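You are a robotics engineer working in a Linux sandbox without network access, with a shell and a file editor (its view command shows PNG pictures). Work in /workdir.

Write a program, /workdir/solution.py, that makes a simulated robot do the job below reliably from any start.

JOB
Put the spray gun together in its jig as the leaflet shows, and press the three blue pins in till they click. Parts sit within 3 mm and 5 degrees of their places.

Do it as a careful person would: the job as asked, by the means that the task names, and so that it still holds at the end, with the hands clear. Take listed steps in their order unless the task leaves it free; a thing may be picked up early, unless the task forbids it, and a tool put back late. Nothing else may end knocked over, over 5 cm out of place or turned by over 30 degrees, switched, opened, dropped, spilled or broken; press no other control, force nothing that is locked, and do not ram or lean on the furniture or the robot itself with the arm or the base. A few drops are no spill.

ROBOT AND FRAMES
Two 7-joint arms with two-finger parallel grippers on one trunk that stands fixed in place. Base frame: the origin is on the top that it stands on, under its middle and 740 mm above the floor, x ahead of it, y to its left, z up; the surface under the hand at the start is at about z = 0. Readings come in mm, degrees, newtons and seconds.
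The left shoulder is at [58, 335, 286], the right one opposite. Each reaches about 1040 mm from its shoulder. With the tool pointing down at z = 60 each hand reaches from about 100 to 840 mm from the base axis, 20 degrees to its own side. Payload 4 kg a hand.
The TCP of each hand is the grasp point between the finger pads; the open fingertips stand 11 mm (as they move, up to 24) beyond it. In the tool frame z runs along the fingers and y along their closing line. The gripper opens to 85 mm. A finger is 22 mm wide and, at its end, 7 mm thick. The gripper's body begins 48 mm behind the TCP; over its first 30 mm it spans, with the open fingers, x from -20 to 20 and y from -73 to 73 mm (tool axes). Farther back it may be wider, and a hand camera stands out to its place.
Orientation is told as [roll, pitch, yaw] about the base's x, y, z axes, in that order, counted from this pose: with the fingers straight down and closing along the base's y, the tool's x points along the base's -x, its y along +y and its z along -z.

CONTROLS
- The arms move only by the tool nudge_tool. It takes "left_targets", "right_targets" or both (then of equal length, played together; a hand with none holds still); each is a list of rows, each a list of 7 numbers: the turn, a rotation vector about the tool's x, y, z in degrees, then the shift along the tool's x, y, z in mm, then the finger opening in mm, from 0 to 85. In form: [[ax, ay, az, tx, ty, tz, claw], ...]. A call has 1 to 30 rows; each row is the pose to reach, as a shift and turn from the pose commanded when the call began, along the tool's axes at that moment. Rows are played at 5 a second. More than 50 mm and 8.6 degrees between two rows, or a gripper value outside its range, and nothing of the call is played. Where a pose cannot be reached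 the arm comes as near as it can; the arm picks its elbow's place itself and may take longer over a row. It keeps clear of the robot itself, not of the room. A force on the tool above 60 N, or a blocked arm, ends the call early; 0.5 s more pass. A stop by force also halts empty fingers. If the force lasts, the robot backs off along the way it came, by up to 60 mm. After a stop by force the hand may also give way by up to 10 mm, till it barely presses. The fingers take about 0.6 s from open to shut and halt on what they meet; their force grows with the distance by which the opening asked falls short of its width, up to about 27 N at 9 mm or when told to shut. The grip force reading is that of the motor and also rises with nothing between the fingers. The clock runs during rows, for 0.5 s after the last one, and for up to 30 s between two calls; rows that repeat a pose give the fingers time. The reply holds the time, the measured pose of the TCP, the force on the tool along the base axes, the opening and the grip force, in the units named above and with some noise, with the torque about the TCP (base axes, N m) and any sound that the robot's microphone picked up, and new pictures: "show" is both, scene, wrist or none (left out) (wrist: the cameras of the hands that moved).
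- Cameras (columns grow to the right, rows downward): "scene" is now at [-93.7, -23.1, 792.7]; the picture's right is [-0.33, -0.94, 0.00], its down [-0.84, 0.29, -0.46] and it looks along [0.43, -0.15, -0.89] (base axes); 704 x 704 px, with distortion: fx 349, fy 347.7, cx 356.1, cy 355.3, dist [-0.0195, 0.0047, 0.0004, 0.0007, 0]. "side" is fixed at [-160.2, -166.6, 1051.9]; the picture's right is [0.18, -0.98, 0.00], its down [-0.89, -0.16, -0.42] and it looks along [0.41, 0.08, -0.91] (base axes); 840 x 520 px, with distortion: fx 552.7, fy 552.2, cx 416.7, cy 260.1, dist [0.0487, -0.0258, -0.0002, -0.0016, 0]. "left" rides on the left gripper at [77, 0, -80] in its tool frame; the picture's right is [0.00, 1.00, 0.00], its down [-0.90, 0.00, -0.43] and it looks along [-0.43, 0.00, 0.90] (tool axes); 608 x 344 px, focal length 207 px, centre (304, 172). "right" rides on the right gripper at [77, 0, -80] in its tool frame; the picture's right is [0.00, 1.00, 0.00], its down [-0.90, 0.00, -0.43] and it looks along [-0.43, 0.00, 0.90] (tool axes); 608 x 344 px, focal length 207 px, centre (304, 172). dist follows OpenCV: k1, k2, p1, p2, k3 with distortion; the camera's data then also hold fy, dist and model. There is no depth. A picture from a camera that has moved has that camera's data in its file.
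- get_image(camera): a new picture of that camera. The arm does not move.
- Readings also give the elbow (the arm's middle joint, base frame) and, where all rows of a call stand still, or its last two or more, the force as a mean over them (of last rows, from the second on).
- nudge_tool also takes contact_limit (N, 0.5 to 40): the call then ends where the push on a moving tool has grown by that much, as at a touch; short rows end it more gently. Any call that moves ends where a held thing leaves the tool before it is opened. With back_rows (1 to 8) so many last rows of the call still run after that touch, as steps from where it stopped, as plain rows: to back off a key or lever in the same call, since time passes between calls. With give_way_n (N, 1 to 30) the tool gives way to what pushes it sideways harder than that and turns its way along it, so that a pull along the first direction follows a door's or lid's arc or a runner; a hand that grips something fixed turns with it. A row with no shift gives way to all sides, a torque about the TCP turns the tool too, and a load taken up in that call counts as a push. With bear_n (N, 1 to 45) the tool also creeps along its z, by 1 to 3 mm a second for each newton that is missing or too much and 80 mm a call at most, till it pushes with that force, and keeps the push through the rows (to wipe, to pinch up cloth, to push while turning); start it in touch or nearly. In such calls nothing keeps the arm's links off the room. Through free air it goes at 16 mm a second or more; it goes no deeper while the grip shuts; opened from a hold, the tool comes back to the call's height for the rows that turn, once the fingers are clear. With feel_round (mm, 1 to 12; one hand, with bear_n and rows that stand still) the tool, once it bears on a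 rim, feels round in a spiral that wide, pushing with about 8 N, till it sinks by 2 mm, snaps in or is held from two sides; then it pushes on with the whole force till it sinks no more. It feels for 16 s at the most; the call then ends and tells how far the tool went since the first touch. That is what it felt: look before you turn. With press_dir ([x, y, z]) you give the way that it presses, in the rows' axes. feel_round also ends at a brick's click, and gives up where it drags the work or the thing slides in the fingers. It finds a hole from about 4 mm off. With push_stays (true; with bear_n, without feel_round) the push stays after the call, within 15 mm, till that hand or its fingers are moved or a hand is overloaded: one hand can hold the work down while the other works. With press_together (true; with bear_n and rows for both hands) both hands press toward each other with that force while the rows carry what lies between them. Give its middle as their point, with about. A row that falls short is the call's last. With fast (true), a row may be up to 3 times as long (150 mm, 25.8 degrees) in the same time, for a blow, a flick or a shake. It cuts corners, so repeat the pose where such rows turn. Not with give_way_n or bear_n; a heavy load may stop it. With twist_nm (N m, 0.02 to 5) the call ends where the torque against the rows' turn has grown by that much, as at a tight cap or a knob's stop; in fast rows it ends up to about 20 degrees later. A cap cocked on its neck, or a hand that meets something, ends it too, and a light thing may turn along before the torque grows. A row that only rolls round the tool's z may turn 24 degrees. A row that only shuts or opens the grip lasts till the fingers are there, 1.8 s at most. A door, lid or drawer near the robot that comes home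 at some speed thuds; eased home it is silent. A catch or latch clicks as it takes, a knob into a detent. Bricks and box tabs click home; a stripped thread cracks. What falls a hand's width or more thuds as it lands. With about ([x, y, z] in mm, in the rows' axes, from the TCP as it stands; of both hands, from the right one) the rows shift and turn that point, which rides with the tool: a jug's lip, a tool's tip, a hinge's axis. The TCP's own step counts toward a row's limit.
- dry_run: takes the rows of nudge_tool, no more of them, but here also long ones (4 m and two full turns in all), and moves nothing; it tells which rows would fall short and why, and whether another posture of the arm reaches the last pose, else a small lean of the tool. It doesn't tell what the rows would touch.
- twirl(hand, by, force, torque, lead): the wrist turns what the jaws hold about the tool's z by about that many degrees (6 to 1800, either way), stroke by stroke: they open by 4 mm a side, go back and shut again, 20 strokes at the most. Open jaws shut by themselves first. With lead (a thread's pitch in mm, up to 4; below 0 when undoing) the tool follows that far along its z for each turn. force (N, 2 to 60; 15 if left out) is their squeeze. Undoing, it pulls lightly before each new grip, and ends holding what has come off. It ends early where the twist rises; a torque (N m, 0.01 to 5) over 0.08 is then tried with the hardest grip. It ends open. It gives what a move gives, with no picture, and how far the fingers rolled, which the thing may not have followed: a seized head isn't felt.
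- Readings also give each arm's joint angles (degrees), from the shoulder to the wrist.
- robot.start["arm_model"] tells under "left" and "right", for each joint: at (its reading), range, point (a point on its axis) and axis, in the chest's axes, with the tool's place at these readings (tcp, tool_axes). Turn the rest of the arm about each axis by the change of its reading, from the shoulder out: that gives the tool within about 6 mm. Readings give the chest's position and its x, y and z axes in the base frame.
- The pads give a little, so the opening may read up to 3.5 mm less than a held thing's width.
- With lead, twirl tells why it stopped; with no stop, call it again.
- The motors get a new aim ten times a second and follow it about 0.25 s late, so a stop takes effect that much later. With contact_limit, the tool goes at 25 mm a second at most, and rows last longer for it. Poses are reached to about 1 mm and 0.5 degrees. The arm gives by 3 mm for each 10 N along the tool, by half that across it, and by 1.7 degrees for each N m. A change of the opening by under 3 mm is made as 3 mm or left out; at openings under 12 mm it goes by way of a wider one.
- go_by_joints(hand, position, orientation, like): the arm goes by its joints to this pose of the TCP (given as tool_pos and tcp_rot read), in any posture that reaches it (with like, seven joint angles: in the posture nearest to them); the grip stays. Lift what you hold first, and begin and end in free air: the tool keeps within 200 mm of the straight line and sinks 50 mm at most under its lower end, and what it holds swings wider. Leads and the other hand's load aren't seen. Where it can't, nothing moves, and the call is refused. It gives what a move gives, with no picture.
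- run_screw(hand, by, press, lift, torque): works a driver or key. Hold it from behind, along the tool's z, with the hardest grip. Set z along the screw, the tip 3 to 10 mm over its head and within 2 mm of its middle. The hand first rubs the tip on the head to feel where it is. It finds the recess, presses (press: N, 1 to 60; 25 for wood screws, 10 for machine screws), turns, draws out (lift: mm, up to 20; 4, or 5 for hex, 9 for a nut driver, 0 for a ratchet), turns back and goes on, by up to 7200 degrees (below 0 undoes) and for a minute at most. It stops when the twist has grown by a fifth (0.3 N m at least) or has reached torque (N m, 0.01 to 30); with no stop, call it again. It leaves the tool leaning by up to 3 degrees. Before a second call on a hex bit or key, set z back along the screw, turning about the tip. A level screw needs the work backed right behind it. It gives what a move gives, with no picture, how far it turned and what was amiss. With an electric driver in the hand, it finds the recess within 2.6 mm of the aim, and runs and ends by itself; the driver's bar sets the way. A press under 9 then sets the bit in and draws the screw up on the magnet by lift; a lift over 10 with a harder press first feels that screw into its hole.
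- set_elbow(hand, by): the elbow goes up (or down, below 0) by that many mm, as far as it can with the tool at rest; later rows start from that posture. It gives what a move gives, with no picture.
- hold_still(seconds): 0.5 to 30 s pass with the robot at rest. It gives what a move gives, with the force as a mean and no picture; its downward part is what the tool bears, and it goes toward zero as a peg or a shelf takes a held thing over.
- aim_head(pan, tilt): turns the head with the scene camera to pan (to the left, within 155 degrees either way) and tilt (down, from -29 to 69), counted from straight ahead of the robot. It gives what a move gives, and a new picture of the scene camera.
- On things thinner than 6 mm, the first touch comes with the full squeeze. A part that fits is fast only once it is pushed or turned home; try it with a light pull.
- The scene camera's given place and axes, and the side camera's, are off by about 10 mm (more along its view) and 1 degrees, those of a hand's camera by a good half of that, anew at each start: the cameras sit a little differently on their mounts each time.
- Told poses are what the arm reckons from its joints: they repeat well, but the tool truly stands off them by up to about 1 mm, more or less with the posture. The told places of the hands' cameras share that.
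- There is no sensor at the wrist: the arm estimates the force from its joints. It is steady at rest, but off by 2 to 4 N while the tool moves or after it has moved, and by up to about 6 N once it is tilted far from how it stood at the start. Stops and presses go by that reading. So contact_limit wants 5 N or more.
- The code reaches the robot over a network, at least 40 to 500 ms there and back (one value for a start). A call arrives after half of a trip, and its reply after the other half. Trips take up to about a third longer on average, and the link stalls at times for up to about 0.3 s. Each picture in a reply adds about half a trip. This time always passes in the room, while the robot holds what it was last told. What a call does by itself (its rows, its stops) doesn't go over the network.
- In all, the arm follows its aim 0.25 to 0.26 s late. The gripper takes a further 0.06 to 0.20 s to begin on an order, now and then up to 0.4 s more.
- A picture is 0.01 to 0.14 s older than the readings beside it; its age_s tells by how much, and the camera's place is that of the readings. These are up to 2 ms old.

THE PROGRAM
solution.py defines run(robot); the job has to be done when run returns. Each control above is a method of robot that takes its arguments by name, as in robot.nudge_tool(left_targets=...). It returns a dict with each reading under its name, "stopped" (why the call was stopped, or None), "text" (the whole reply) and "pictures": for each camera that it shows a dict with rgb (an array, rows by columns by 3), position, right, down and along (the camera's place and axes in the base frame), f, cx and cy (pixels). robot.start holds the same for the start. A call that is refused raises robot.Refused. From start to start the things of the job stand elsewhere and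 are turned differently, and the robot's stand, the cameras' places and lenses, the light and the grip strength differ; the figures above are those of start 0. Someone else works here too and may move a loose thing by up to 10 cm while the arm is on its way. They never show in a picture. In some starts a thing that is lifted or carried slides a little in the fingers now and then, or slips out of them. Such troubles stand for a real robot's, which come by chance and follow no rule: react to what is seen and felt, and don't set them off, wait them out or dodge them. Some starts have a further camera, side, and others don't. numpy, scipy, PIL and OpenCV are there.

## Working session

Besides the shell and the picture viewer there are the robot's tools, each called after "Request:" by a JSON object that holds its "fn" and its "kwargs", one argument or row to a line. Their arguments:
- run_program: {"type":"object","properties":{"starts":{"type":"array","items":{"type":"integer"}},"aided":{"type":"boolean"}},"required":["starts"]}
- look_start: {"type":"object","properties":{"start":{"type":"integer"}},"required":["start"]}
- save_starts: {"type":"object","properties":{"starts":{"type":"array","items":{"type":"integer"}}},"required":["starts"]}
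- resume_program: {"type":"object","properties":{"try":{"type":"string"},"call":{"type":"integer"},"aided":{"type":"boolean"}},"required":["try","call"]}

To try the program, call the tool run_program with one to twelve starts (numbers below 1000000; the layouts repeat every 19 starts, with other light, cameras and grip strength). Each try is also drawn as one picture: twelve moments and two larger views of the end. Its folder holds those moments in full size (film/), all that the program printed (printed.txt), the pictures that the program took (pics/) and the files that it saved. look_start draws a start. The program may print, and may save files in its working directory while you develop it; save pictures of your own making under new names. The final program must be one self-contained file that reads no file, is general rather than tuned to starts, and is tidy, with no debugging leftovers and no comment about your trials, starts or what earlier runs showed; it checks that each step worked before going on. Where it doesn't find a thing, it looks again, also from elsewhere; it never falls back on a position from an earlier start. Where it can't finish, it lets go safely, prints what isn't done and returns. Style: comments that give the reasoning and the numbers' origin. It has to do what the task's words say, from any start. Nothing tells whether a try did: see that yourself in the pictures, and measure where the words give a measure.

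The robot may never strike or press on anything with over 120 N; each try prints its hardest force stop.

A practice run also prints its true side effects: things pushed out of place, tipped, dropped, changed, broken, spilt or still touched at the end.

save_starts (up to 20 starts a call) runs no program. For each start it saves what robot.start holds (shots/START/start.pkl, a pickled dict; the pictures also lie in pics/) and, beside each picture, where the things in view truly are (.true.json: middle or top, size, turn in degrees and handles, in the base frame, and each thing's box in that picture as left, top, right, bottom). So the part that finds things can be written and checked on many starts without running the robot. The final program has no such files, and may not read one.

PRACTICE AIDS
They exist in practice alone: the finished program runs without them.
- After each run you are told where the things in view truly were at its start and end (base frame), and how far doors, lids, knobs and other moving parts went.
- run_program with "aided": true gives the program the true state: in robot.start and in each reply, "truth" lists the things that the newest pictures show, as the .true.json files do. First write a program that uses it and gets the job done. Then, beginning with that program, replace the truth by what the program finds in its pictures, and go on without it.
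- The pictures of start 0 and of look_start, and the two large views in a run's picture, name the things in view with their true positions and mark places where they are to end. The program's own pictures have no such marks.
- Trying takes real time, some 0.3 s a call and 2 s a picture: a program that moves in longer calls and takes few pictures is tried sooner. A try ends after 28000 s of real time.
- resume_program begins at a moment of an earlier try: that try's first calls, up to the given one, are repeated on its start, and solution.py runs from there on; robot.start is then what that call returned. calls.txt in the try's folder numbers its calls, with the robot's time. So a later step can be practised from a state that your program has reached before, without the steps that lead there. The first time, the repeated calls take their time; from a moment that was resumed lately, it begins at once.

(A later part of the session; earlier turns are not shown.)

```bash
cd /workdir && cat src/j_job.py
```

```text
# ----------------------------------------------------------------------------
# The job.
# ----------------------------------------------------------------------------

TOUCH = 8  # N; the force reading itself strays by up to 4 N on the move
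CARRY = TOP + 14  # the height of a load's underside on its way
HOME = TOP + 4.4  # the top of a pin's head once it has clicked
TRIES = 10  # for each part
# Where a part that doesn't go down is tried next, in steps of twice its play: along the
# pads, where it can slide unseen, and across them.
PROBES = [(0, 0), (1, 0), (-1, 0), (0, 1), (0, -1), (2, 0), (-2, 0)]

# A way to take a part that lies at pose; with no place, it only gets to a better spot.
Way = collections.namedtuple("Way", "cost arm grip place pose")


def hover(tool):
    """The pose from which the hand looks before it grips: 45 mm up, and back if it leans."""
    return shifted(tool, 27 * UP - 18 * tool[:3, 2])


class Job:
    def __init__(self, station):
        self.station, self.finder = station, Finder(station)
        self.arm = station.arms[0]
        self.grip = None  # the one in use
        self.last = {}  # part: where it was last known to be
        self.attempt = None  # the arm and the tool's pose that it is working toward
        self.setbacks = []  # the attempts that have failed

    # Choosing.

    def take_over(self, arm):
        self.arm = arm
        self.station.use(arm)

    def rooms(self):
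        return {arm: self.station.room(arm) for arm in self.station.arms}

    def distaste(self, arm, tool):
        """A cost for what is like a failed attempt: the same place for the fingers, or for the arm."""
        cost = 0
        for other, failed in self.setbacks:
            distance, angle = apart(tool, failed)
            cost += max(1 - distance / 40, 0) * (3 * (tool[:3, 1] @ failed[:3, 1]) ** 2
                                                 + 6 * (arm is other) * max(1 - angle / 45, 0))
        return cost

    def grip_cost(self, arm, pose, grip, room, above=0):
        """How bad it is to grip, or to let go of, a part at this pose."""
        if not grip.suits(pose):
            return np.inf
        tool = grip.tool(pose)
        cost = arm.cost(tool, room, hand_points(round(grip.opening)), above)
        if cost < np.inf:
            cost += 0.8 * arm.cost(hover(tool), room, SWEEP, above) + self.distaste(arm, tool)
        return cost

    def ways_in(self, part, rooms):
        """Each arm and grip with which the part can be put in, with the best place for it."""
        ways = []
        for arm, grip in itertools.product(rooms, part.grips):
            costs = [self.grip_cost(arm, self.station.jig @ place, grip, rooms[arm], TOP + 9)
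                     for place in part.places]
            if min(costs) < np.inf:
                ways.append(Way(min(costs) + grip.cost, arm, grip, part.places[np.argmin(costs)], None))
        if not ways:
            raise Mishap(f"no arm reaches the place of the {part.name}")
        return ways

    def options(self, part, pose, above=0):
        """The ways to pick the part up, the best first; what is below above isn't minded."""
        rooms = self.rooms()
        ways = self.ways_in(part, rooms)
        detour = 13 + min(way.cost for way in ways)
        ways += [Way(detour + grip.cost, arm, grip, None, None)
                 for arm in rooms for grip in (*part.ferry, *part.passing)]
        # What stands on end can be taken from any side.
        poses = [pose @ frame(turn=(turn, 0, 0)) for turn in range(0, 360, 30 if part.stands(pose) else 360)]
        change = {arm: 3 * (arm is not self.arm) + 2 * (arm.mount is None) for arm in rooms}
        return sorted((way._replace(pose=pose, cost=way.cost + change[way.arm] + self.grip_cost(
            way.arm, pose, way.grip, rooms[way.arm], above)) for way in ways for pose in poses),
            key=lambda way: way.cost)

    def stage(self, part):
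        """A free spot on the bench where the load can be put for an easy pick."""
        station, rooms, carrier, grip = self.station, self.rooms(), self.arm, self.grip
        pose = carrier.pose @ carrier.load[1]
        ways = self.ways_in(part, rooms) if grip.rest == 0 else [
            Way(0, carrier, other, None, None) for other in (*part.ferry, *part.passing)
            if other.rest == 0 or other in part.passing]
        free = distance_to(~station.bench.bare | (rooms[carrier].close > 0))
        spots = GRID[::20, ::20][free[::20, ::20] > 25]
        spots = spots[spots[:, 0] > 110]  # beside the stand the arms are cramped
        goal = (carry(pose, part.shape.middle) + station.jig[:3, 3]) / 2
        appeal = np.minimum(free[cells(spots)], 90) / 8 - np.linalg.norm(spots - goal, axis=1) / 40
        best, count = (np.inf, None), 0
        for spot, yaw in itertools.product(spots[np.argsort(-appeal)], range(0, 360, 30)):
            target = flat(*spot[:2], yaw) @ part.lying_at(0, grip.rest)
            if free[cells(carry(target, part.shape.corners))].min() < 20:
                continue
            count += 1
            if count > 500 or (count > 100 and best[0] < 6):
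                break
            cost = self.grip_cost(carrier, target, grip, rooms[carrier]) + apart(pose, target)[1] / 200
            if cost < best[0]:
                cost += min(way.cost + 3 * (way.arm is not carrier)
                            + self.grip_cost(way.arm, target, way.grip, rooms[way.arm]) for way in ways)
                if cost < best[0]:
                    best = cost, target
        if best[1] is None:
            raise Mishap(f"there is no free spot for the {part.name}")
        return best[1]

    # Looking and taking.

    def look_at(self, shape, pose, first):
        """A picture from above that the shape fills well; by the arm first, if that can."""
        station, spot, distance = self.station, carry(pose, shape.middle), 150 + shape.size / 2
        for arm in sorted(station.arms, key=lambda arm: arm is not first):
            if station.lookout(arm, spot, distance, station.room(arm, passing=True))[1] is not None:
                self.take_over(arm)
                return station.look(arm, spot, distance)
        raise Mishap("no hand can get to look there")

    def find(self, part):
        """The part's pose, from a close look."""
        station, tried = self.station, []
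        for guess in self.finder.guesses(part, self.last.get(part)):
            spot = carry(guess, part.shape.middle)
            if any(np.linalg.norm((spot - other)[:2]) < 50 for other in tried):
                continue
            tried.append(spot)
            way = self.options(part, guess, 120)[0]
            try:
                view = self.look_at(part.shape, guess, way.arm if way.cost < np.inf else self.arm)
            except Mishap:
                continue
            pose = self.finder.spot(part, view, spot, 140)
            if pose is not None:
                self.last[part] = pose
                return pose
            station.take_in(view, radius=1.2 * view.eye[2])
        raise Mishap(f"the {part.name} isn't to be seen")

    def sight(self, part, pose):
        """The part's pose from just above it; a pin that is to go in is also seen from the side."""
        arm, station = self.arm, self.station
        self.attempt = arm, self.grip.tool(pose)
        stops, views = [hover(self.attempt[1])], [self.finder.proof] * (part.shape is not PIN)
        if part.shape is PIN and self.grip in part.grips:
            room = station.room(arm, passing=True)
            sides = [stops[0] @ frame(way) for way in box((0,), (110, -110), (-20, -55))]
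            costs = [arm.cost(side, room, hand_points(85)) for side in sides]
            if min(costs) < 10:
                stops.insert(0, sides[np.argmin(costs)])
        for stop in stops:
            arm.travel(stop)
            if arm.opening < 85:
                arm.set_fingers(85)
            views.append(station.view(arm))
        seen, share = locate(part, views, pose)
        if share < SURE or np.linalg.norm(carry(seen - pose, part.shape.middle)) > 5:
            raise Mishap(f"the {part.name} isn't where it was")
        return seen

    def grasp(self, part, arm, grip, pose):
        """Shut the fingers on the part, which is at this pose."""
        arm.set_fingers(0)
        if not max(grip.width - 4, 2) < arm.gap < grip.width + 2:  # the pads give by up to 3.5 mm
            raise Mishap(f"the fingers didn't close on the {part.name}")
        # The closing fingers centre the part, and turn it till it lies along the pads.
        tips = frame(tip_beyond(grip.width) * UP)
        miss = inverse(arm.pose @ tips) @ pose @ grip.pose @ tips
        miss = frame(miss[:3, 3] * [1, 0, 1], turn_of(miss) * [0, 1, 0])
        arm.load = part.shape, tips @ miss @ inverse(grip.pose @ tips)

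    def pick(self, part, pose):
        """Look again from just above, grip the part and lift it."""
        arm, grip = self.arm, self.grip
        pose = self.last[part] = self.sight(part, pose)
        tool = grip.tool(pose)
        stopped = arm.nudge((hover(tool), 85, 10), (hover(tool), grip.opening, 1),
                            (shifted(tool, 22 * UP), grip.opening, 5), (tool, grip.opening, 3),
                            contact_limit=TOUCH)
        if stopped and 2 < apart(arm.pose, tool)[0] < 8:  # the hand backs off from a graze on the bench
            arm.nudge((shifted(tool, UP), grip.opening, 1.5), contact_limit=TOUCH)
        if apart(arm.pose, tool)[0] > 2.5:
            raise Mishap(f"the fingers don't get down to the {part.name}")
        self.grasp(part, arm, grip, pose)
        self.finder.forget(part, pose)
        self.lift(part)

    def lift(self, part):
        arm = self.arm
        rise = CARRY - carry(arm.pose, arm.skin())[:, 2].min()
        arm.nudge((shifted(arm.aim, 6 * UP), 0, 3), (shifted(arm.aim, max(rise, 7) * UP), 0, 12))
        self.check_hold(part)

    def holds(self):
        return self.arm.load is not None and self.arm.gap > 2

    def check_hold(self, part):
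        if not self.holds():
            raise Mishap(f"the {part.name} slipped out of the fingers")

    def see_load(self, part, view):
        """Measure how the part sits in the fingers.

        It can slide and turn only along the pads, and the valve can roll on its pipe.
        """
        arm = self.arm
        tool, held, pinch = arm.pose, arm.load[1], (tip_beyond(arm.gap) - 4) * UP
        sigma = (0.4, 0.1, 0.5, 2, 1.2, 0.3) if part is VALVE_PART else (1, 0.1, 0.7, 0.3, 3, 0.5)
        pose, share = fit_part(part, [view], lambda x: tool @ about(pinch, x[:3], x[3:]) @ held, sigma)
        if share > SURE:
            arm.load = part.shape, inverse(tool) @ pose

    def hand_over(self, part, taker):
        """Stand the toppled trigger up: it is rolled half way, and the other hand takes it on."""
        station, giver = self.station, self.arm
        rooms = {arm: station.room(arm, passing=True) for arm in station.arms}
        rooms[taker].balls = rooms[taker].balls[:len(KEEP_OFF)]  # the giver will be elsewhere
        # The grips have to be 65 mm apart, with the cameras outward.
        ahead = (self.grip.pose[1, 3] < -60) * 2 - 1
        grips = [grip for grip in part.ferry if (grip.pose[1, 3] - self.grip.pose[1, 3]) * ahead > 65
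                 and grip.pose[1, 0] * ahead > 0.9]

        def best_grip(pose, room):
            costs = [grip.cost + sum(taker.cost(pose @ grip.pose @ frame(-back * UP), room, hand_points(30))
                                     for back in (0, 60)) for grip in grips]
            return min(costs), grips[np.argmin(costs)]

        offers = []
        for spot, yaw, roll in itertools.product(box(range(250, 600, 100), (-120, 0, 120), (85, 130)),
                                                 range(0, 360, 45), (45, -45, 90, -90)):
            pose = frame(spot, yaw * UP) @ frame(turn=(0, roll, 0)) @ frame(-part.shape.middle)
            if max((pose @ inverse(giver.load[1]))[2, 2], -pose[2, 2]) < 0.1:  # no tool points up
                offers.append((giver.cost(pose @ inverse(giver.load[1]), rooms[giver], giver.skin())
                               + spot[2] / 25 + 5 * (station.jig_distance(spot) < 60), pose))
        offers = sorted(offers, key=lambda offer: offer[0])[:60]
        _, pose = min(offers, key=lambda offer: offer[0] + best_grip(offer[1], rooms[taker])[0])
        giver.travel(pose @ inverse(giver.load[1]))
        self.see_load(part, station.view(giver))
        station.parked.discard(taker)
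        pose = giver.pose @ giver.load[1]
        cost, grip = best_grip(pose, station.room(taker, passing=True))
        if cost == np.inf:
            raise Mishap(f"the other hand can't get at the {part.name}")
        tool, back = pose @ grip.pose, frame(-60 * UP)
        taker.set_fingers(30)
        taker.travel(tool @ back)
        try:
            if taker.nudge((tool, 30, 4), contact_limit=TOUCH):
                raise Mishap(f"the other hand met something on its way to the {part.name}")
            self.grasp(part, taker, grip, pose)
            self.arm, self.grip = taker, grip
        finally:
            # Whichever hand is left over lets go and backs away.
            idle = giver if self.arm is taker else taker
            idle.set_fingers(35)
            idle.load = None
            idle.glide(idle.aim @ back, stride=12)
        self.take_over(taker)

    # Putting.

    def bring(self, pose, rise):
        """Carry the load to at least rise mm over this pose."""
        arm = self.arm
        tool = pose @ inverse(arm.load[1])
        self.attempt = arm, tool
        arm.travel(shifted(tool, max(CARRY - carry(tool, arm.skin())[:, 2].min(), rise) * UP))

    def lower(self, part, pose, engage, limit=TOUCH):
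        """Lower the load to this pose, slowly where it engages; tells how far short it stopped."""
        arm = self.arm
        end = pose @ inverse(arm.load[1])
        arm.nudge(*[(shifted(end, rise * UP), 0, stride) for rise, stride in
                    ((engage + 3, 6), (max(engage - 6, 2), 1.5), (1.5, 3), (-0.3, 1))], contact_limit=limit)
        self.check_hold(part)
        return arm.pose[2, 3] - end[2, 3]

    def let_go(self):
        """Open the fingers a little, leave upward and open them fully."""
        arm = self.arm
        arm.set_fingers(arm.gap + 6)
        arm.load = None
        arm.nudge((shifted(arm.aim, 26 * UP), arm.opening, 8), (hover(arm.aim), arm.opening, 12),
                  (hover(arm.aim), 85, 1))

    def set_down(self, part):
        """Put the load on a good spot of the bench, and tell its pose there."""
        target = self.stage(part)
        self.bring(target, 11)
        self.check_hold(part)
        self.lower(part, shifted(target, 0.5 * UP), 3)
        self.last[part] = target
        self.let_go()
        return target

    def insert(self, part, place):
        """Put the load into its place, aiming by a picture that shows both."""
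        arm, station = self.arm, self.station
        limit = 2 * TOUCH if part.shape is PIN else TOUCH  # its point has to bend the arm into line
        self.bring(station.jig @ place, part.engage + 8)
        for along, across in PROBES:
            self.check_hold(part)
            view = station.view(arm)
            if part is not SPRING_PART:  # that lies in the fingers' shadow
                self.see_load(part, view)
            station.see_jig(view, view.mask(part.shape, arm.pose @ arm.load[1], 5))
            closing = unit(arm.pose[:3, 1] * [1, 1, 0])
            aside = 2 * part.play * (along * np.cross(closing, UP) + across * closing)
            short = self.lower(part, shifted(station.jig @ place, aside + part.drop * UP), part.engage, limit)
            if short < 2.8:  # whatever can stop a part is 4.5 mm high or more
                self.last[part] = station.jig @ place
                return self.let_go()
            self.lift(part)
        raise Mishap(f"the {part.name} doesn't go down to its place")

    def press(self, part):
        """Push a pin that stands in its hole home, with the shut fingertips."""
        station, options = self.station, []
        hole, tips = (station.jig @ part.places[0])[:2, 3], frame(-tip_beyond(0) * UP)
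        for (arm, room), yaw, lean in itertools.product(self.rooms().items(), range(0, 360, 30), (0, 15, -15)):
            # Leaning tips rest on the rim of the head's top, 4.35 mm from its middle.
            home = tool_pose((*hole, HOME + 4.35 * abs(np.tan(np.radians(lean)))), yaw, lean) @ tips
            cost = sum(arm.cost(shifted(home, rise * UP), room, hand_points(0), TOP + 9) for rise in (-5, 40))
            options.append((cost + abs(lean) / 4 + 6 * (arm is not self.arm) + self.distaste(arm, home)
                            + apart(home, arm.pose)[1] / 100, arm, home))
        _, arm, home = min(options, key=lambda option: option[0])
        self.take_over(arm)
        self.attempt = arm, home
        arm.travel(shifted(home, 40 * UP))
        arm.glide(shifted(home, 21 * UP), 0)
        for push in (22, 40):  # N; the arm gives by 0.3 mm for each
            arm.nudge((shifted(home, -(0.3 * push + 2) * UP), 0, 1.5), contact_limit=push)
            # A pin that hasn't clicked stands 7 mm higher; with none, the tips are on the cover.
            level = abs(arm.pose[2, 3] - home[2, 3]) < 2.2
            if level and station.reply["heard"]:
                break
        arm.nudge((shifted(home, 36 * UP), 0, 8), (shifted(home, 36 * UP), 85, 1))
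        if not level:
            raise Mishap(f"{part.name} doesn't click in")

    # Checking.

    def sits(self, part, view):
        """Whether the picture shows the part well inside the 3 mm and 5 degrees allowed.

        For a pin it is enough that it stands in its hole.
        """
        station = self.station
        station.see_jig(view, view.mask(part.shape, station.jig @ part.places[0], 4))
        place = station.jig @ part.places[0]
        if part.shape is PIN:
            seen, share = fit_blob(view, STUB, place, margin=25)
            return share > 0.55 and apart(seen, place)[0] < 7
        if part is SPRING_PART:  # its glints stray by 3 mm, but its pocket holds it to half that
            trigger = view.mask(TRIGGER, station.jig @ TRIGGER_PART.places[0], 1)
            seen, share = fit_blob(view, SPRING, place, trigger)
            return share > SURE and apart(seen, place)[0] < 4.5 and apart(seen, place)[1] < 10
        seen, share = fit_near(part, [view], place, ASKEW if part.shape.size > 150 else LEVEL)
        # A height shows less surely than a place, but what rides on a rib is 4.5 mm up.
        shift = carry(seen - place, [(0, 0, 0), part.shape.middle]) * [1, 1, 0.7]
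        return share > SURE and np.linalg.norm(shift, axis=1).max() < 2.4 and apart(seen, place)[1] < 4

    def seems_in(self, part):
        """The same, from a picture taken for the purpose."""
        return self.sits(part, self.look_at(part.shape, self.station.jig @ part.places[0], self.arm))

    def review(self):
        """See that the inner parts still sit right, before the cover hides them."""
        station = self.station
        view = self.look_at(SHELL, station.jig, self.arm)
        for part in list(station.fitted):
            if not (self.sits(part, view) or self.seems_in(part)):
                del station.fitted[part]
                raise Mishap(f"the {part.name} has shifted")

    # The steps.

    def fetch(self, part):
        """Take the part and put it in; it is first moved if it lies badly for that."""
        station, pose = self.station, self.find(part)
        for _ in range(4):
            cost, arm, self.grip, place, pose = self.options(part, pose)[0]
            if cost == np.inf:
                raise Mishap(f"no hand can take the {part.name} as it lies")
            other = next(other for other in station.arms if other is not arm)
            if self.grip in part.passing and other.mount is None:
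                self.take_over(other)
            self.take_over(arm)
            self.pick(part, pose)
            if place is not None:
                return self.insert(part, place)
            if self.grip in part.passing:
                self.hand_over(part, other)
            target = self.set_down(part)
            pose = self.finder.spot(part, station.view(self.arm), carry(target, part.shape.middle), 60)
            if pose is None:
                raise Mishap(f"the {part.name} isn't where it was put down")
            self.last[part] = pose
        raise Mishap(f"the {part.name} can't be brought into a good grip")

    def step(self, part):
        """One try at the leaflet's step for this part."""
        station, self.attempt = self.station, None
        if station.plate is None:
            station.survey()
            self.take_over(min(station.arms, key=lambda arm: np.linalg.norm(
                arm.chain.shoulder - station.jig[:3, 3])))
            next(self.finder.sightings(SPRING_PART, station.overviews), None)  # puts its block on the map
        # After a mishap over the jig, the part may be in its place all the same.
        over_jig = part in self.last and station.jig_distance(carry(self.last[part], part.shape.middle)) < 0
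        if not (over_jig and self.seems_in(part)):
            if part is COVER_PART and not over_jig:
                self.review()
            self.fetch(part)
            self.grip = None
            if not self.sits(part, station.view(self.arm)):
                raise Mishap(f"the {part.name} doesn't seem to sit right")
        place = part.places[0]
        if part.shape is PIN:
            self.press(part)
            place = shifted(place, (HOME - place[2, 3]) * UP)
        station.fitted[part] = place

    def recover(self, part):
        """Bring the hand into free air, empty, and note where the part may be."""
        arm = self.arm
        if self.attempt:
            self.setbacks.append(self.attempt)
        if self.holds():
            with contextlib.suppress(Mishap):
                self.set_down(part)
        self.grip = None
        if arm.load:  # a move ends where its load falls, so that lies about under the hand
            held = arm.pose @ arm.load[1]
            self.last[part] = part.lying_at(carry(held, part.shape.middle))
            if self.holds():  # with no better spot, it is lowered onto what is under it
                height = carry(held, part.shape.corners)[:, 2].min()
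                arm.nudge((shifted(arm.aim, -height * UP), 0, max(2, height / 25)), contact_limit=TOUCH)
        if arm.load or arm.opening < 85:
            self.let_go()

    def assemble(self):
        """Take the steps in the leaflet's order, each till it works; gives the parts left over."""
        failures = collections.Counter()
        while True:
            left = [part for part in PARTS if part not in self.station.fitted]
            if not left or failures[left[0]] == TRIES:
                return left
            try:
                self.step(left[0])
            except Mishap as why:
                print(f"Setback: {why}.")
                failures[left[0]] += 1
                with contextlib.suppress(Mishap):
                    self.recover(left[0])


def run(robot):
    job = Job(Station(robot))
    left = job.assemble()
    if job.station.jig is not None:
        with contextlib.suppress(Mishap):
            job.station.park(job.arm)
    print("Not done: " + ", ".join(part.name for part in left) if left else "The spray gun is put together.")
```

```bash
cd /workdir && cat dev/hooks.py dev/lg.py dev/show.py; cat dev/build.py dev/ed.py; ls runs | tail -30; df -h . | tail -1
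```

```text
# ---- development hooks ----
import pickle, time as _time, gzip as _gz, os as _os, builtins as _bi, traceback as _tb
np.set_printoptions(suppress=True, linewidth=220, precision=2)
_N = [0]; _S = []; _TRUE = {}; _LOG = open('log.txt', 'w', buffering=1); _NOTES = []; _HELD = [None]
def log(*a): _bi.print(*a, file=_LOG)
def print(*a): log(*a); _NOTES.append(f'#{_N[0]} ' + ' '.join(map(str, a)))
def P(pose): return f"({pose[0,3]:.1f},{pose[1,3]:.1f},{pose[2,3]:.1f}|{heading_and_lean(pose)[0]:.0f},{heading_and_lean(pose)[1][0]:.0f},{heading_and_lean(pose)[1][1]:.0f})"
def PP(pose): return f"({pose[0,3]:.1f},{pose[1,3]:.1f},{pose[2,3]:.1f}|{turn_of(pose).round(1)})"
def _name(x): return next((k for k, v in globals().items() if v is x), '?')
_OURS = ('safety catch', 'trigger', 'trigger spring', 'gun valve', 'gun cover', 'gun shell', 'parts block')
def _truth(r):
    seen = {}
    for t in r.get('truth') or []:
        seen.setdefault(t['name'], []).append((*t['centre'], t['yaw'], t.get('tilt', 0)))
    for name, now in seen.items():
        old = _TRUE.setdefault(name, list(now))
        for t in now:
            if not any(np.abs(np.subtract(t, o)).max() < 1.5 for o in old):
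                if name in _OURS or name == 'push pin' or any(np.abs(np.subtract(t, o))[:3].max() < 60 for o in old) and name == 'leaflet':
                    log('      TRUTH', name, [int(a) for a in t])
                if name in _OURS: old[:] = [t]
                else: old.append(t)
_call = Station.call
def _logged(self, control, **a):
    if not _S: _S.append(self); _truth(self.reply)
    try: r = _call(self, control, **a)
    except Mishap as e: log('   REFUSED', control, np.round(a.get('position', 0)), np.round(a.get('like', 0)), str(e)[:150]); raise
    _N[0] += 1
    side = a.get('hand') or next((k[:-8] for k in a if k.endswith('_targets')), None)
    if side:
        arm = next(x for x in self.arms if x.side == side)
        extra = f" q{arm.joints.round().astype(int).tolist()}".replace(', ', ',') if 'like' in a else f" gap {arm.gap:.1f} F{arm.reading('force').round(0).astype(int).tolist()}"
        stop = (r['stopped'] or ''); stop = 'TOUCH' if 'as much as was asked' in stop else stop[:90]
        if arm.load and r.get('truth'):
            mid = carry(arm.pose @ arm.load[1], arm.load[0].middle)
            t = min(r['truth'], key=lambda t: np.linalg.norm(t['centre'] - mid)); d = (t['centre'] - mid) @ arm.pose[:3, :3]
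            if np.linalg.norm(d) < 30: extra += f" off{d.round(1)}"
        log(f"  #{_N[0]} {r['time_s']:.0f}s {side[0]} {control[:2]} {P(arm.pose)}{extra}", stop, r['heard'] or '')
    _truth(r)
    return r
Station.call = _logged
_view = Station.view
def _viewed(self, arm=None):
    v = _view(self, arm); v.number = _N[0]
    name = arm.side if arm else 'scene'
    pickle.dump(dict(picture=self.reply['pictures'][name], pose=v.pose, gains=self.gains[name], hidden=v.hidden, tool=arm.pose if arm else None, gap=arm.gap if arm else None, load=arm.load[1] if arm and arm.load else None, jig=self.jig, plate=self.plate, mount=arm.mount if arm else None, truth=self.reply.get('truth'), fitted=[PARTS.index(p) for p in self.fitted]), open(f'v{_N[0]:03d}.pkl', 'wb'))
    return v
Station.view = _viewed
_fit = fit; _K = [0]; _F = []
def fit(targets, sigma, *a, **k):
    x, n, s = _fit(targets, sigma, *a, **k)
    names = [_name(t[1]) for t in targets]
    log(f"    fit v{getattr(targets[0][0], 'number', 0)}", '+'.join(names[:2]), x[:12].round(1), *[f'{b:.2f}/{a}' for a, b in zip(n, s)])
    _F.append([(getattr(t[0], 'number', 0), nm, t[2](x)) for t, nm in zip(targets, names)]); pickle.dump(_F, open('fits.pkl', 'wb'))
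    return x, n, s
_options = Job.options
def _opts(self, part, pose, above=0):
    r = _options(self, part, pose, above)
    log('    options', PP(pose), above, *[f"{w.arm.side[0]}{'F' if w.place is None else 'D'}{[*part.grips, *part.ferry, *part.passing].index(w.grip)}:{w.cost:.1f}" for w in r[:4]])
    return r
Job.options = _opts
_blob = fit_blob
def fit_blob(view, shape, pose, *a, **k):
    p, s = _blob(view, shape, pose, *a, **k); log(f"    blob v{view.number}", PP(p), 'moved', (p - pose)[:2, 3].round(1), round(float(s), 2), f'coiled {coiled(view, p):.2f}' if shape is SPRING else '')
    _F.append([(view.number, _name(shape), p)]); pickle.dump(_F, open('fits.pkl', 'wb'))
    return p, s
_sits = Job.sits
def _sat(self, part, view):
    r = _sits(self, part, view); log('    sits', part.name, r); return r
Job.sits = _sat
_travel = Arm.travel
def _trav(self, goal):
    st = self.station
    def dump(name): pickle.dump(d, _gz.open(name, 'wb', 1))
    d = dict(side=self.side, goal=goal, jig=st.jig, reply={k: v for k, v in st.reply.items() if k not in ('pictures', 'text', 'truth')}, heights=np.float16(st.room(self) and st.heights), load=self.load and self.load[1], shape=self.load and _name(self.load[0])); n = _N[0]
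    try: _travel(self, goal)
    except Mishap as e: log('   TRAVEL FAILED', n, P(goal), e); dump(f'x{n:03d}.pkl.gz'); raise
    dump(f't{n:03d}.pkl.gz')
Arm.travel = _trav

class _Saver(pickle.Pickler):
    def persistent_id(self, x):
        if isinstance(x, Part): return ('part', PARTS.index(x))
        if isinstance(x, Grip): return next(('grip', i, [*p.grips, *p.ferry, *p.passing].index(x)) for i, p in enumerate(PARTS) if x in [*p.grips, *p.ferry, *p.passing])
        if isinstance(x, Shape) or (isinstance(x, type) and globals().get(x.__name__) is x):
            if _name(x) != '?': return ('name', _name(x))
        if _S and x is _S[0].robot: return ('robot', 0)
class _Loader(pickle.Unpickler):
    def persistent_load(self, k): return PARTS[k[1]] if k[0] == 'part' else [*PARTS[k[1]].grips, *PARTS[k[1]].ferry, *PARTS[k[1]].passing][k[2]] if k[0] == 'grip' else globals()[k[1]] if k[0] == 'name' else self.robot
def checkpoint(job, part):
    for v in job.station.overviews: v.__dict__.pop('colours', None)
    if _S:
        with _gz.open(f'ck{_N[0]}.pkl.gz', 'wb', 1) as f: _Saver(f).dump((job, _N[0]))
    log(f'===== {part.name} at call {_N[0]}')
def restore(robot, path):
    L = _Loader(_gz.open(path)); L.robot = robot; job, _N[0] = L.load(); _S.append(job.station)
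    return job
_step = Job.step
def _stepped(self, part):
    checkpoint(self, part)
    try: return _step(self, part)
    except Mishap: raise
    except Exception: log(_tb.format_exc()); raise
Job.step = _stepped
_run = run
def run(robot):
    try: _run(robot)
    finally:
        _bi.print(' | '.join(_NOTES)[-600:], f"[{_S[0].reply['time_s']:.0f}s]")
# lg.py RUN from to [min share]: compact log between two call numbers
import sys,re,glob
k=sys.argv[1].split('_'); run=sorted(glob.glob(f'/workdir/runs/{int(k[0]):03d}_start'+(k[1] if len(k)>1 else '*')))[0]
a,b=int(sys.argv[2]),int(sys.argv[3]); least=float(sys.argv[4]) if len(sys.argv)>4 else 0.42; n=0
for l in open(run+'/log.txt'):
    m=re.match(r'\s+#(\d+) ',l)
    if m: n=int(m[1])
    m=re.match(r'\s+(fit|blob) v(\d+)',l)
    if m: n=int(m[2])
    if a<=n<=b:
        if l.startswith('    fit') and ('PLATE' in l or float(l.split()[-1].split('/')[0])<least): continue
        print(re.sub(r'\s+',' ',l.strip()).replace('-0.','0.').replace('-0,','0,').replace('-0)','0)')[:140])
# show.py RUN  vN[:scale] ... : pictures with the last fit of each shape drawn in; "c" suffix crops
exec(open('dev/env.py').read())
run=rundir(sys.argv[1]); fits=load(run+"/fits.pkl"); ims=[]
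for a in sys.argv[2:]:
    c=a.endswith('c'); a=a.rstrip('c'); n,s=(a.split(':')+['1.5'])[:2]; n=int(n); v=getview(run,n); items={}
    for F in fits:
        for k,name,pose in F:
            if k==n and name in globals() and not(c and name in('SHELL','PLATE','GUN')): items[name]=(globals()[name],pose)
    if items: im=draw(v,list(items.values()),float(s),pad=25,whole=not c)
    else: im=gam(cv2.resize(np.uint8(np.clip(v.rgb[...,::-1],0,255)),None,fx=float(s),fy=float(s),interpolation=cv2.INTER_CUBIC),.6)
    if not c:
        cs,_=cv2.findContours(cv2.resize(v.hidden,im.shape[1::-1],interpolation=cv2.INTER_NEAREST),cv2.RETR_LIST,cv2.CHAIN_APPROX_SIMPLE); cv2.drawContours(im,cs,-1,(0,140,255),1)
    if v.d['tool'] is not None: im=np.ascontiguousarray(im[::-1,::-1])
    cv2.putText(im,str(n),(4,16),0,.6,(0,0,255),2); ims.append(im)
mont(ims,max(1,min(len(ims),1900//max(i.shape[1] for i in ims))),'tmp/a.png')
import glob,sys
parts=[open(f).read() for f in sorted(glob.glob('/workdir/src/*.py'))]
parts+=[open(f).read() for f in sys.argv[1:]]
open('/workdir/solution.py','w').write(''.join(parts)); compile(''.join(parts),'solution.py','exec')
def sub(path, old, new):
    path='/workdir/src/'+path; s=open(path).read()
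    assert s.count(old)==1,(path,s.count(old),old[:60])
    open(path,'w').write(s.replace(old,new))
def between(path, a, b, new):
    """replace from the start of a up to (not including) b"""
    path='/workdir/src/'+path; s=open(path).read()
    assert s.count(a)==1,(path,s.count(a),a); i=s.index(a); j=len(s) if b is None else s.index(b,i+1)
    open(path,'w').write(s[:i]+new+s[j:])
010_start2
010_start3
010_start4
010_start5
010_start6
011_start0
011_start1
011_start2
011_start3
011_start4
011_start5
012_start10
012_start11
012_start12
012_start13
012_start14
012_start15
012_start16
012_start17
012_start6
012_start7
012_start8
012_start9
013_start13
013_start14
013_start15
013_start16
013_start17
013_start18
014_start13
/dev/vda        252G  6.5G   75G   8% /
```

```bash
cd /workdir && cat dev/t_opt.py dev/env.py; sed -n 100,108p src/g_grips.py
```

```text
exec(open('dev/env.py').read())
class R:
    class Refused(Exception): pass
for n in map(int,sys.argv[1:]):
    R.start=load(f'shots/{n}/start.pkl'); st=Station(R); T={}
    for f in glob.glob(f'shots/{n}/pics/*.true.json'):
        d=json.load(open(f))
        for t in (d if isinstance(d,list) else d.get('things',d)): T[t['name'],tuple(t['centre'])]=t
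    T=list(T.values()); get=lambda name:[t for t in T if t['name']==name]
    st.jig=st.plate=true_pose(get('gun shell')[0]); pic=R.start['pictures']['scene']; v=View(pic,told_pose(pic),st.gains['scene'])
    v.hidden=v.mask(balls_shape(np.vstack([STAND]+[a.chain.body(a.joints) for a in st.arms])+[0,0,0,5]),np.eye(4)); st.take_in(v)
    for t in get('parts block'): st.note_slab(BLOCK,true_pose(t))
    st.reply=dict(st.reply); st.reply['left_joint angles']=[7,17,99,99,-17,84,-66]; st.reply['right_joint angles']=[-135,27,-95,96,27,87,58]; st.parked=set(st.arms)
    for a in st.arms: a.mount=np.eye(4)
    job=Job(st); out=[]; t0=time.time()
    for part,name in zip(PARTS,('safety catch','trigger','trigger spring','gun valve','gun cover','push pin')):
        for t in get(name):
            pose=true_pose(t)
            if name=='push pin': pose=flat(*t['centre'][:2],t['yaw'],5.75)@frame((-13.4,0,0))
            w=job.options(part,pose,120)[0]
            out.append(f"{name.split()[-1][:3]} {w.arm.side[0]}{'F' if w.place is None else 'D'}{w.cost:.0f}")
    print(n,' | '.join(out),round(time.time()-t0))
import sys,glob,json,time; sys.path.insert(0,'dev')
from vw import *
for _f in sorted(glob.glob('src/*.py')): exec(compile(open(_f).read(),_f,'exec'))
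np.set_printoptions(suppress=True,linewidth=220,precision=2)
_b=load('tmp/bundle.pkl'); M0=frame(_b['mean'][:3],_b['mean'][3:])
D3='runs/003_start0/';D5='runs/005_start0/'
def draw(view,items,s=4,pad=12,g=.6,whole=False):
    pts=[view.project(carry(p,outline(view,sh,p,1.5)[0])) for sh,p in items]; A=np.vstack(pts)
    if not len(A): return np.zeros((10,10,3),np.uint8)
    lo=np.maximum(A.min(0)-pad,0).astype(int); hi=np.minimum(A.max(0)+pad,view.size).astype(int)
    if whole: lo,hi=np.array([0,0]),view.size
    im=gam(cv2.resize(np.uint8(np.clip(view.rgb[lo[1]:hi[1],lo[0]:hi[0],::-1],0,255)),None,fx=s,fy=s,interpolation=cv2.INTER_CUBIC),g)
    for P,c in zip(pts,[(255,0,255),(0,255,255),(255,255,0),(0,255,0),(0,0,255)]*3):
        for u in (P-lo+.5)*s-.5: cv2.circle(im,(int(round(u[0])),int(round(u[1]))),1 if s>3.5 else 0,c,-1)
    return im
def true_pose(t):
    n=t['name']; c=t['centre']; P=flat(c[0],c[1],t['yaw'])
    off={'safety catch':(7.4,-12.7,0,0),'trigger':(1.2,52,0,0),'gun valve':(60.4,84.7,0,9.5),'push pin':(-13.4,0,0,6),'trigger spring':(0,0,0,25.5)}.get(n,(0,0,0,0))
    return P@flat(*off)
NAMES={'safety catch':CATCH,'trigger':TRIGGER,'gun valve':VALVE,'push pin':PIN,'gun cover':COVER,'gun shell':SHELL,'parts block':BLOCK}
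def getview(run,n):
    d=load(f'{run}/v{n:03d}.pkl'); v=View(d['picture'],d['pose'],d['gains']); v.number=n; v.hidden=d['hidden']; v.d=d; return v
def rundir(k):
    k=str(k).split('_'); return sorted(glob.glob(f'runs/{int(k[0]):03d}_start'+(k[1] if len(k)>1 else '*')))[0]
import gzip,pickle
def gett(run,n): return pickle.load(gzip.open(f'{run}/t{n:03d}.pkl.gz'))
def mapim(h,s=1):
    im=cv2.applyColorMap(np.uint8(np.clip(np.sqrt(np.float32(h)/300)*255,0,255)),cv2.COLORMAP_TURBO); im[h==0]=(40,40,40)
    im=np.ascontiguousarray(im[::-1,::-1])
    for x in range(0,1000,200):
        for y in range(-800,801,200):
            r,c=cells(np.array([x,y,0.])); cv2.drawMarker(im,(int(859-c),int(659-r)),(255,255,255),cv2.MARKER_CROSS,5 if x or y else 15)
    return im[100:620]
    The ends are round, with their axes 4 mm up, and the catch is 19 mm thick.  Where there
    is no room for that, it is first taken out by its faces.
    """
    across = carry(CATCH_RESTS[rest], CATCH.corners)[:, 1]
    pose, width = shifted(CATCH_RESTS[rest], (0, -(across.min() + across.max()) / 2, -4.2)), np.ptp(across)
    faces = [grip for y, low in itertools.product((0, 9, -9), (-2, 3))
             for grip in pinches(-9.5, y, [90, 270], low, 19, WIDE[:3], 16 + abs(y) / 3 + low / 2, room=5)]
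    return (regrasped(nips(-14.5, [0], -3, width, [60]) + nips(-16.5, [180], -3, width, [-30]), pose)
            + regrasped(nips(-4.5, [180], -3, width, [60]) + faces, pose, rest))
```

```bash
cd /workdir && grep -n "TRUTH safety\|=====\|Setback" runs/013_start13/log.txt | head -40
```

```text
1:===== safety catch at call 0
38:      TRUTH safety catch [43, -84, 58, -141, 1]
40:      TRUTH safety catch [60, -140, 58, -121, 0]
42:      TRUTH safety catch [60, -139, 10, -121, 0]
56:      TRUTH safety catch [60, -139, 58, -120, 0]
58:      TRUTH safety catch [163, -204, 58, -98, 1]
60:      TRUTH safety catch [197, -226, 57, -91, 1]
64:      TRUTH safety catch [197, -226, 20, -91, 1]
70:===== trigger at call 52
102:===== spring at call 66
130:===== valve at call 82
156:===== cover at call 95
206:      TRUTH safety catch [199, -227, 19, -97, 2]
217:Setback: the cover doesn't seem to sit right.
218:===== cover at call 123
254:===== pin 1 at call 138
309:===== pin 2 at call 170
328:Setback: the fingers didn't close on the pin 2.
331:===== pin 2 at call 183
378:Setback: pin 2 doesn't click in.
379:===== pin 2 at call 211
389:===== pin 3 at call 218
407:Setback: the fingers didn't close on the pin 3.
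410:===== pin 3 at call 232
423:Setback: the fingers didn't close on the pin 3.
426:===== pin 3 at call 243
435:Setback: the arm finds no free way.
436:===== pin 3 at call 247
448:Setback: the fingers didn't close on the pin 3.
451:===== pin 3 at call 257
460:Setback: the arm finds no free way.
461:===== pin 3 at call 261
473:Setback: the fingers didn't close on the pin 3.
476:===== pin 3 at call 271
513:Setback: a move fell short.
514:===== pin 3 at call 295
575:Setback: a move fell short.
576:===== pin 3 at call 345
642:Setback: a move fell short.
643:===== pin 3 at call 400
```

```bash
cd /workdir && python3 dev/lg.py 13_13 95 140 | cut -c1-170
```

```text
fit v95 BRASS [ 0.1 0.8 0.4 0.2 0.3 0. ] 0.93/121
sits valve True
===== cover at call 95
#96 302s l go (231.0,-198.1,151.8|180,0,25) q[95,40,16,84,18,55,-93]
fit v97 CATCH [0.4 0.6 0. 0. 0. 0.1] 0.77/47
sits safety catch True
fit v97 TRIGGER [0.1 0.4 0. 0. 0. 0.5] 0.95/125
sits trigger True
blob v97 (318.6,-177.5,19.8|[ 0. 0. -86.8]) moved [-1.3 0.2] 0.68 coiled 0.75
sits spring True
fit v97 BRASS [0. 0.8 0.9 0.1 0.5 0. ] 0.93/75
sits valve True
options (247.1,-526.4,0.0|[ 0. 0. -178.5]) 120 rF20:20.2 rF22:22.4 rF16:22.4 rD2:inf
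#98 315s l go (206.3,154.6,231.2|171,0,15) q[144,46,136,135,-34,69,16]
#99 321s l go (175.7,595.9,330.4|161,0,1) q[25,18,116,106,-17,82,114]
#100 323s l go (172.5,640.6,340.1|160,0,0) q[6,14,95,99,-14,83,111]
#101 326s r go (217.1,-542.4,146.0|210,0,25) q[-129,31,-65,130,5,39,93]
fit v102 COVER+LABEL [ 0.1 1.3 0.1 0. 0. -1.7] 0.92/342 1.00/62
fit v102 COVER+LABEL [ 0.1 1. 0.1 0.7 0.2 -1.7] 0.93/342 1.00/62
options (244.2,-520.4,0.1|[ 0. 0. 176.8]) 0 rD2:4.2 rF13:15.8 rF18:15.8 rF5:16.6
#103 335s r go (191.2,-533.3,70.1|99,0,-12) q[-76,28,-18,131,7,34,-28]
fit v104 COVER+LABEL [0.2 0.2 0.2 0.1 0. 0.1] 0.81/453 1.00/153
fit v104 COVER+LABEL [0.3 0.2 0.2 0.2 0.3 0. ] 0.84/452 1.00/154
#105 340s r nu (190.5,-529.0,25.1|99,0,-12) gap 56.0 F[0, 0, -1]
#106 342s r nu (190.7,-529.5,25.2|99,0,-12) gap 44.5 F[0, -1, 0]
#107 344s r nu (191.2,-529.2,73.6|99,0,-12) gap 44.5 F[-1, 0, 0] off[ 1.1 0.5 0. ]
TRUTH gun cover [244, -521, 55, 177, 0]
#108 347s r go (240.1,-369.9,73.3|152,0,-12) q[-34,24,-22,141,12,30,-26] off[ 0.6 -1.1 0.1]
TRUTH gun cover [265, -322, 55, -130, 0]
#109 350s r go (276.6,-250.2,72.6|192,0,-12) q[2,27,-21,132,13,35,-21] off[ 1.1 0.3 0.6]
TRUTH gun cover [266, -198, 55, -90, 0]
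fit v110 COVER+LABEL [0.7 0.1 0.3 0.6 0.3 0.1] 0.81/377 0.84/233
#111 354s r nu (277.7,-249.8,48.8|192,0,-12) gap 44.5 F[0, 1, 0] off[ 1.2 -1.2 0.2] TOUCH
TRUTH gun cover [266, -197, 31, -90, 0]
#112 355s r nu (277.0,-250.4,73.5|192,1,-12) gap 44.5 F[0, 1, -1] off[ 1.7 0.9 0.3]
TRUTH gun cover [266, -198, 55, -90, 1]
fit v113 COVER+LABEL [ 0. 0.1 0.2 0.1 0. 0. ] 0.81/379 0.84/234
#114 359s r nu (275.2,-250.5,53.8|192,1,-12) gap 44.5 F[-1, 1, 0] off[ 1.5 -1.2 0.4] TOUCH
TRUTH gun cover [264, -198, 35, -90, 1]
#115 361s r nu (275.6,-250.9,74.0|192,1,-12) gap 44.5 F[0, 0, 0] off[ 0.9 0.9 0.4]
TRUTH gun cover [264, -199, 55, -90, 1]
fit v116 COVER+LABEL [ 0.1 0.1 0.1 0.1 0.2 0.1] 0.79/378 0.84/234
#117 364s r nu (278.2,-250.3,52.9|192,1,-12) gap 44.5 F[1, 0, 0] off[ 0.8 -1.3 0.1] TOUCH
TRUTH gun cover [266, -198, 34, -90, 1]
#118 366s r nu (278.8,-250.3,74.9|192,1,-12) gap 44.5 F[0, -1, 0] off[ 1.5 -1.1 0.5]
TRUTH safety catch [199, -227, 19, -97, 2]
TRUTH gun cover [268, -198, 56, -90, 1]
fit v119 COVER+LABEL [ 0.1 0.1 0.3 0.1 0.5 0.1] 0.80/381 0.84/234
#120 371s r nu (277.9,-251.6,48.4|192,0,-11) gap 44.5 F[-2, 0, 1] off[ 1.1 0.9 0.5] TOUCH
TRUTH gun cover [267, -199, 31, -90, 0]
#121 372s r nu (278.1,-251.5,48.5|192,0,-11) gap 50.9 F[-1, 1, 0] off[ 0.9 0.9 0.5]
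#122 375s r nu (281.6,-250.4,93.5|192,0,-11) gap 85.1 F[0, 1, 0]
fit v123 COVER+LABEL [ 2.3 -1.3 3.9 1. 0.1 0.2] 0.72/457 1.00/150
sits cover False
Setback: the cover doesn't seem to sit right.
===== cover at call 123
#124 384s r go (247.9,-169.6,165.6|120,0,25) q[41,17,-30,126,32,60,-152]
fit v125 COVER+LABEL [ 2.9 0.3 3.6 0.1 0.4 0.3] 0.68/340 1.00/63
sits cover False
options (265.0,-198.2,20.4|[ 0. 0. -89.9]) 120 rD2:4.1 lD0:5.9 lD1:7.4 lD2:7.9
#126 386s r go (247.8,-169.8,166.6|120,0,25) q[41,17,-30,126,31,61,-152]
fit v127 COVER+LABEL [ 4. 3.9 13.3 0.1 0.4 0.2] 0.66/339 1.00/63
fit v127 COVER+LABEL [ 5.3 7.2 0.1 0. 0. 0.2] 0.40/336 0.90/62
fit v127 COVER+LABEL [ 4.3 7.9 3.3 0.1 0.4 0.2] 0.66/340 1.00/63
fit v127 COVER+LABEL [ 5. 4.2 0. 0. 0. 0.1] 0.32/354 0.48/66
fit v127 COVER+LABEL [ 9.3 7. -10.7 0.1 0.4 0.2] 0.66/340 1.00/63
options (267.6,-198.8,23.3|[ 0.3 0.4 -90.2]) 0 rD2:3.8 lD0:5.9 lD1:7.4 lD2:7.9
#128 394s r go (283.3,-251.0,92.9|191,0,-12) q[-22,34,-54,130,33,47,-45]
fit v129 COVER+LABEL [-1.1 0. 0. 0. 0. 0.2] 0.66/453 0.89/151
fit v129 COVER+LABEL [0.9 0.1 0.3 0.9 0.3 0.2] 0.58/458 1.00/151
#130 399s r nu (278.3,-251.7,48.1|192,0,-12) gap 56.3 F[-1, 0, 2]
#131 401s r nu (278.5,-251.9,48.2|192,0,-12) gap 44.5 F[-1, 0, 2]
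#132 403s r nu (278.2,-251.8,74.2|191,0,-12) gap 44.5 F[-2, 1, -1] off[ 0.2 -1. -1.5]
TRUTH gun cover [267, -199, 57, -90, 1]
#133 404s r go (277.3,-252.0,73.3|192,0,-12) q[-11,31,-39,132,26,38,-36] off[0.4 0.5 -1.3]
TRUTH gun cover [265, -200, 56, -90, 1]
fit v134 COVER+LABEL [0.6 0.2 0.8 0.8 0.5 0.4] 0.80/378 0.90/230
#135 409s r nu (276.4,-250.7,45.3|192,1,-12) gap 44.5 F[-2, 2, 0] off[ 1.1 0.1 0.3] TOUCH
TRUTH gun cover [265, -199, 27, -90, 0]
#136 410s r nu (276.5,-250.7,45.3|192,1,-12) gap 50.9 F[-2, 2, 2] off[ 1. 0.1 0.3]
#137 413s r nu (279.3,-249.7,89.9|192,1,-12) gap 85.1 F[-1, 0, 0]
fit v138 COVER+LABEL [ 0.2 0.5 0.1 0.5 0. 0. ] 0.72/458 1.00/154
sits cover True
===== pin 1 at call 138
options (138.8,106.5,5.8|[ 0. 0. -66.]) 120 rF2:14.4 rF3:14.4 rF5:16.2 rF8:16.2
#139 422s r go (114.3,111.6,63.7|150,0,25) q[89,47,-13,92,32,63,-149]
fit v140 PIN [ 0.3 0.4 0. -1.1 0.8] 1.00/38
fit v140 PIN [0.8 0. 0. 0.6 0.3] 0.90/39
fit v140 PIN [0.2 0.2 0. 0. 0. 0.2] 0.89/19
options (140.8,104.5,6.5|[ 2.7 4.2 -65.5]) 0 rF2:14.3 rF3:14.3 rF5:16.2 rF8:16.2
```

```bash
cd /workdir && grep -n "PLATE" runs/013_start13/log.txt | sed -n 1,24p | cut -c1-170; python3 dev/show.py 13_13 110 113 134
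```

```text
14:    fit v6 SHELL+PLATE [-1.4  3.1  4.9  0.7  0.4 -0.5 -0.6 -0.7  1.1 -0.2 -0.4 -0. ] 0.97/317 1.00/228 0.88/439 0.89/315 0.71/432 0.83/335 0.65/412 0.75/329
24:    fit v21 SHELL+PLATE [-0.1  0.7 -2.1 -0.1 -0.4 -0.3 -0.3  0.8 -0.1 -0.1 -0.2 -0.1] 0.96/334 1.00/257 0.91/382 0.90/326 0.74/415 0.86/337 0.92/412 0.99/286
62:    fit v48 PLATE+SHELL [-0.   1.1 -0.5 -1.  -0.2 -0.7 -0.   0.3] 1.00/208 0.93/187
67:    fit v52 PLATE+SHELL [ 0.3  0.8  0.  -0.5 -0.1 -1.   0.   0.2] 1.00/181 0.86/338
94:    fit v62 PLATE+SHELL [-0.3  0.2  0.  -0.8  0.1 -0.6 -0.   0.6] 0.99/300 0.76/334
99:    fit v66 PLATE+SHELL [ 0.3  0.2 -0.  -0.5 -0.  -0.3 -0.1  0.6] 1.00/286 0.81/379
122:    fit v78 PLATE+SHELL [ 0.8 -0.  -0.1 -0.4 -0.2 -0.5  0.   0.8] 1.00/171 0.84/422
127:    fit v82 PLATE+SHELL [ 0.7  0.1 -0.1 -0.2 -0.2 -0.4 -0.   0.7] 1.00/187 0.84/460
148:    fit v91 PLATE+SHELL [ 0.4  0.5  0.1 -0.4 -0.  -1.3 -0.2  0.2] 1.00/281 0.82/302
153:    fit v95 PLATE+SHELL [ 0.1  0.6  0.1 -0.5 -0.8 -1.  -0.1  0.5] 1.00/287 0.66/328
158:    fit v97 PLATE+SHELL [-0.3  0.5 -0.  -0.2 -0.6 -0.6 -0.1  0.2] 1.00/206 0.97/272
161:    fit v97 PLATE+SHELL [-0.3  0.5 -0.  -0.2 -0.6 -0.6 -0.1  0.2] 1.00/206 0.97/272
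164:    fit v97 PLATE+SHELL [-0.3  0.5 -0.  -0.2 -0.6 -0.6 -0.1  0.2] 1.00/206 0.97/272
167:    fit v97 PLATE+SHELL [-0.3  0.5 -0.  -0.2 -0.6 -0.6 -0.1  0.2] 1.00/206 0.97/272
190:    fit v110 PLATE+SHELL [-0.3  0.5 -0.   0.3 -0.1 -0.   0.1  0.3] 0.99/88 0.42/125
196:    fit v113 PLATE+SHELL [ 0.1 -0.2 -0.   0.3 -0.1 -0.2  0.   0.3] 0.99/92 0.90/52
202:    fit v116 PLATE+SHELL [-0.  -0.2 -0.   0.5 -0.2  0.1  0.1  0.3] 0.94/90 0.40/128
209:    fit v119 PLATE+SHELL [ 0.2  0.   0.1  0.4 -0.2 -0.1  0.1  0.1] 0.98/97 0.91/55
214:    fit v123 PLATE+SHELL [ 0.4 -0.2  0.2 -0.2 -1.  -0.3 -0.   0.7] 1.00/250 0.94/32
220:    fit v125 PLATE+SHELL [ 0.5 -0.1  0.1 -0.4  0.   0.   0.   0. ] 1.00/142 0.00/0
246:    fit v134 PLATE+SHELL [ 0.2  0.3 -0.1  0.3 -0.1 -0.   0.1  0.1] 0.99/88 0.42/122
251:    fit v138 PLATE+SHELL [ 0.4 -0.5  0.2 -0.1 -0.7 -0.3  0.   0.6] 1.00/254 1.00/33
296:    fit v162 PLATE+GUN [ 2.8  0.1  0.3  0.6 -1.3  0.  -0.1 -0.5] 0.96/140 0.90/296
301:    fit v166 PLATE+GUN [ 3.   0.2  0.2  0.8 -1.2  0.2 -0.1 -0.4] 0.93/132 0.92/287
```

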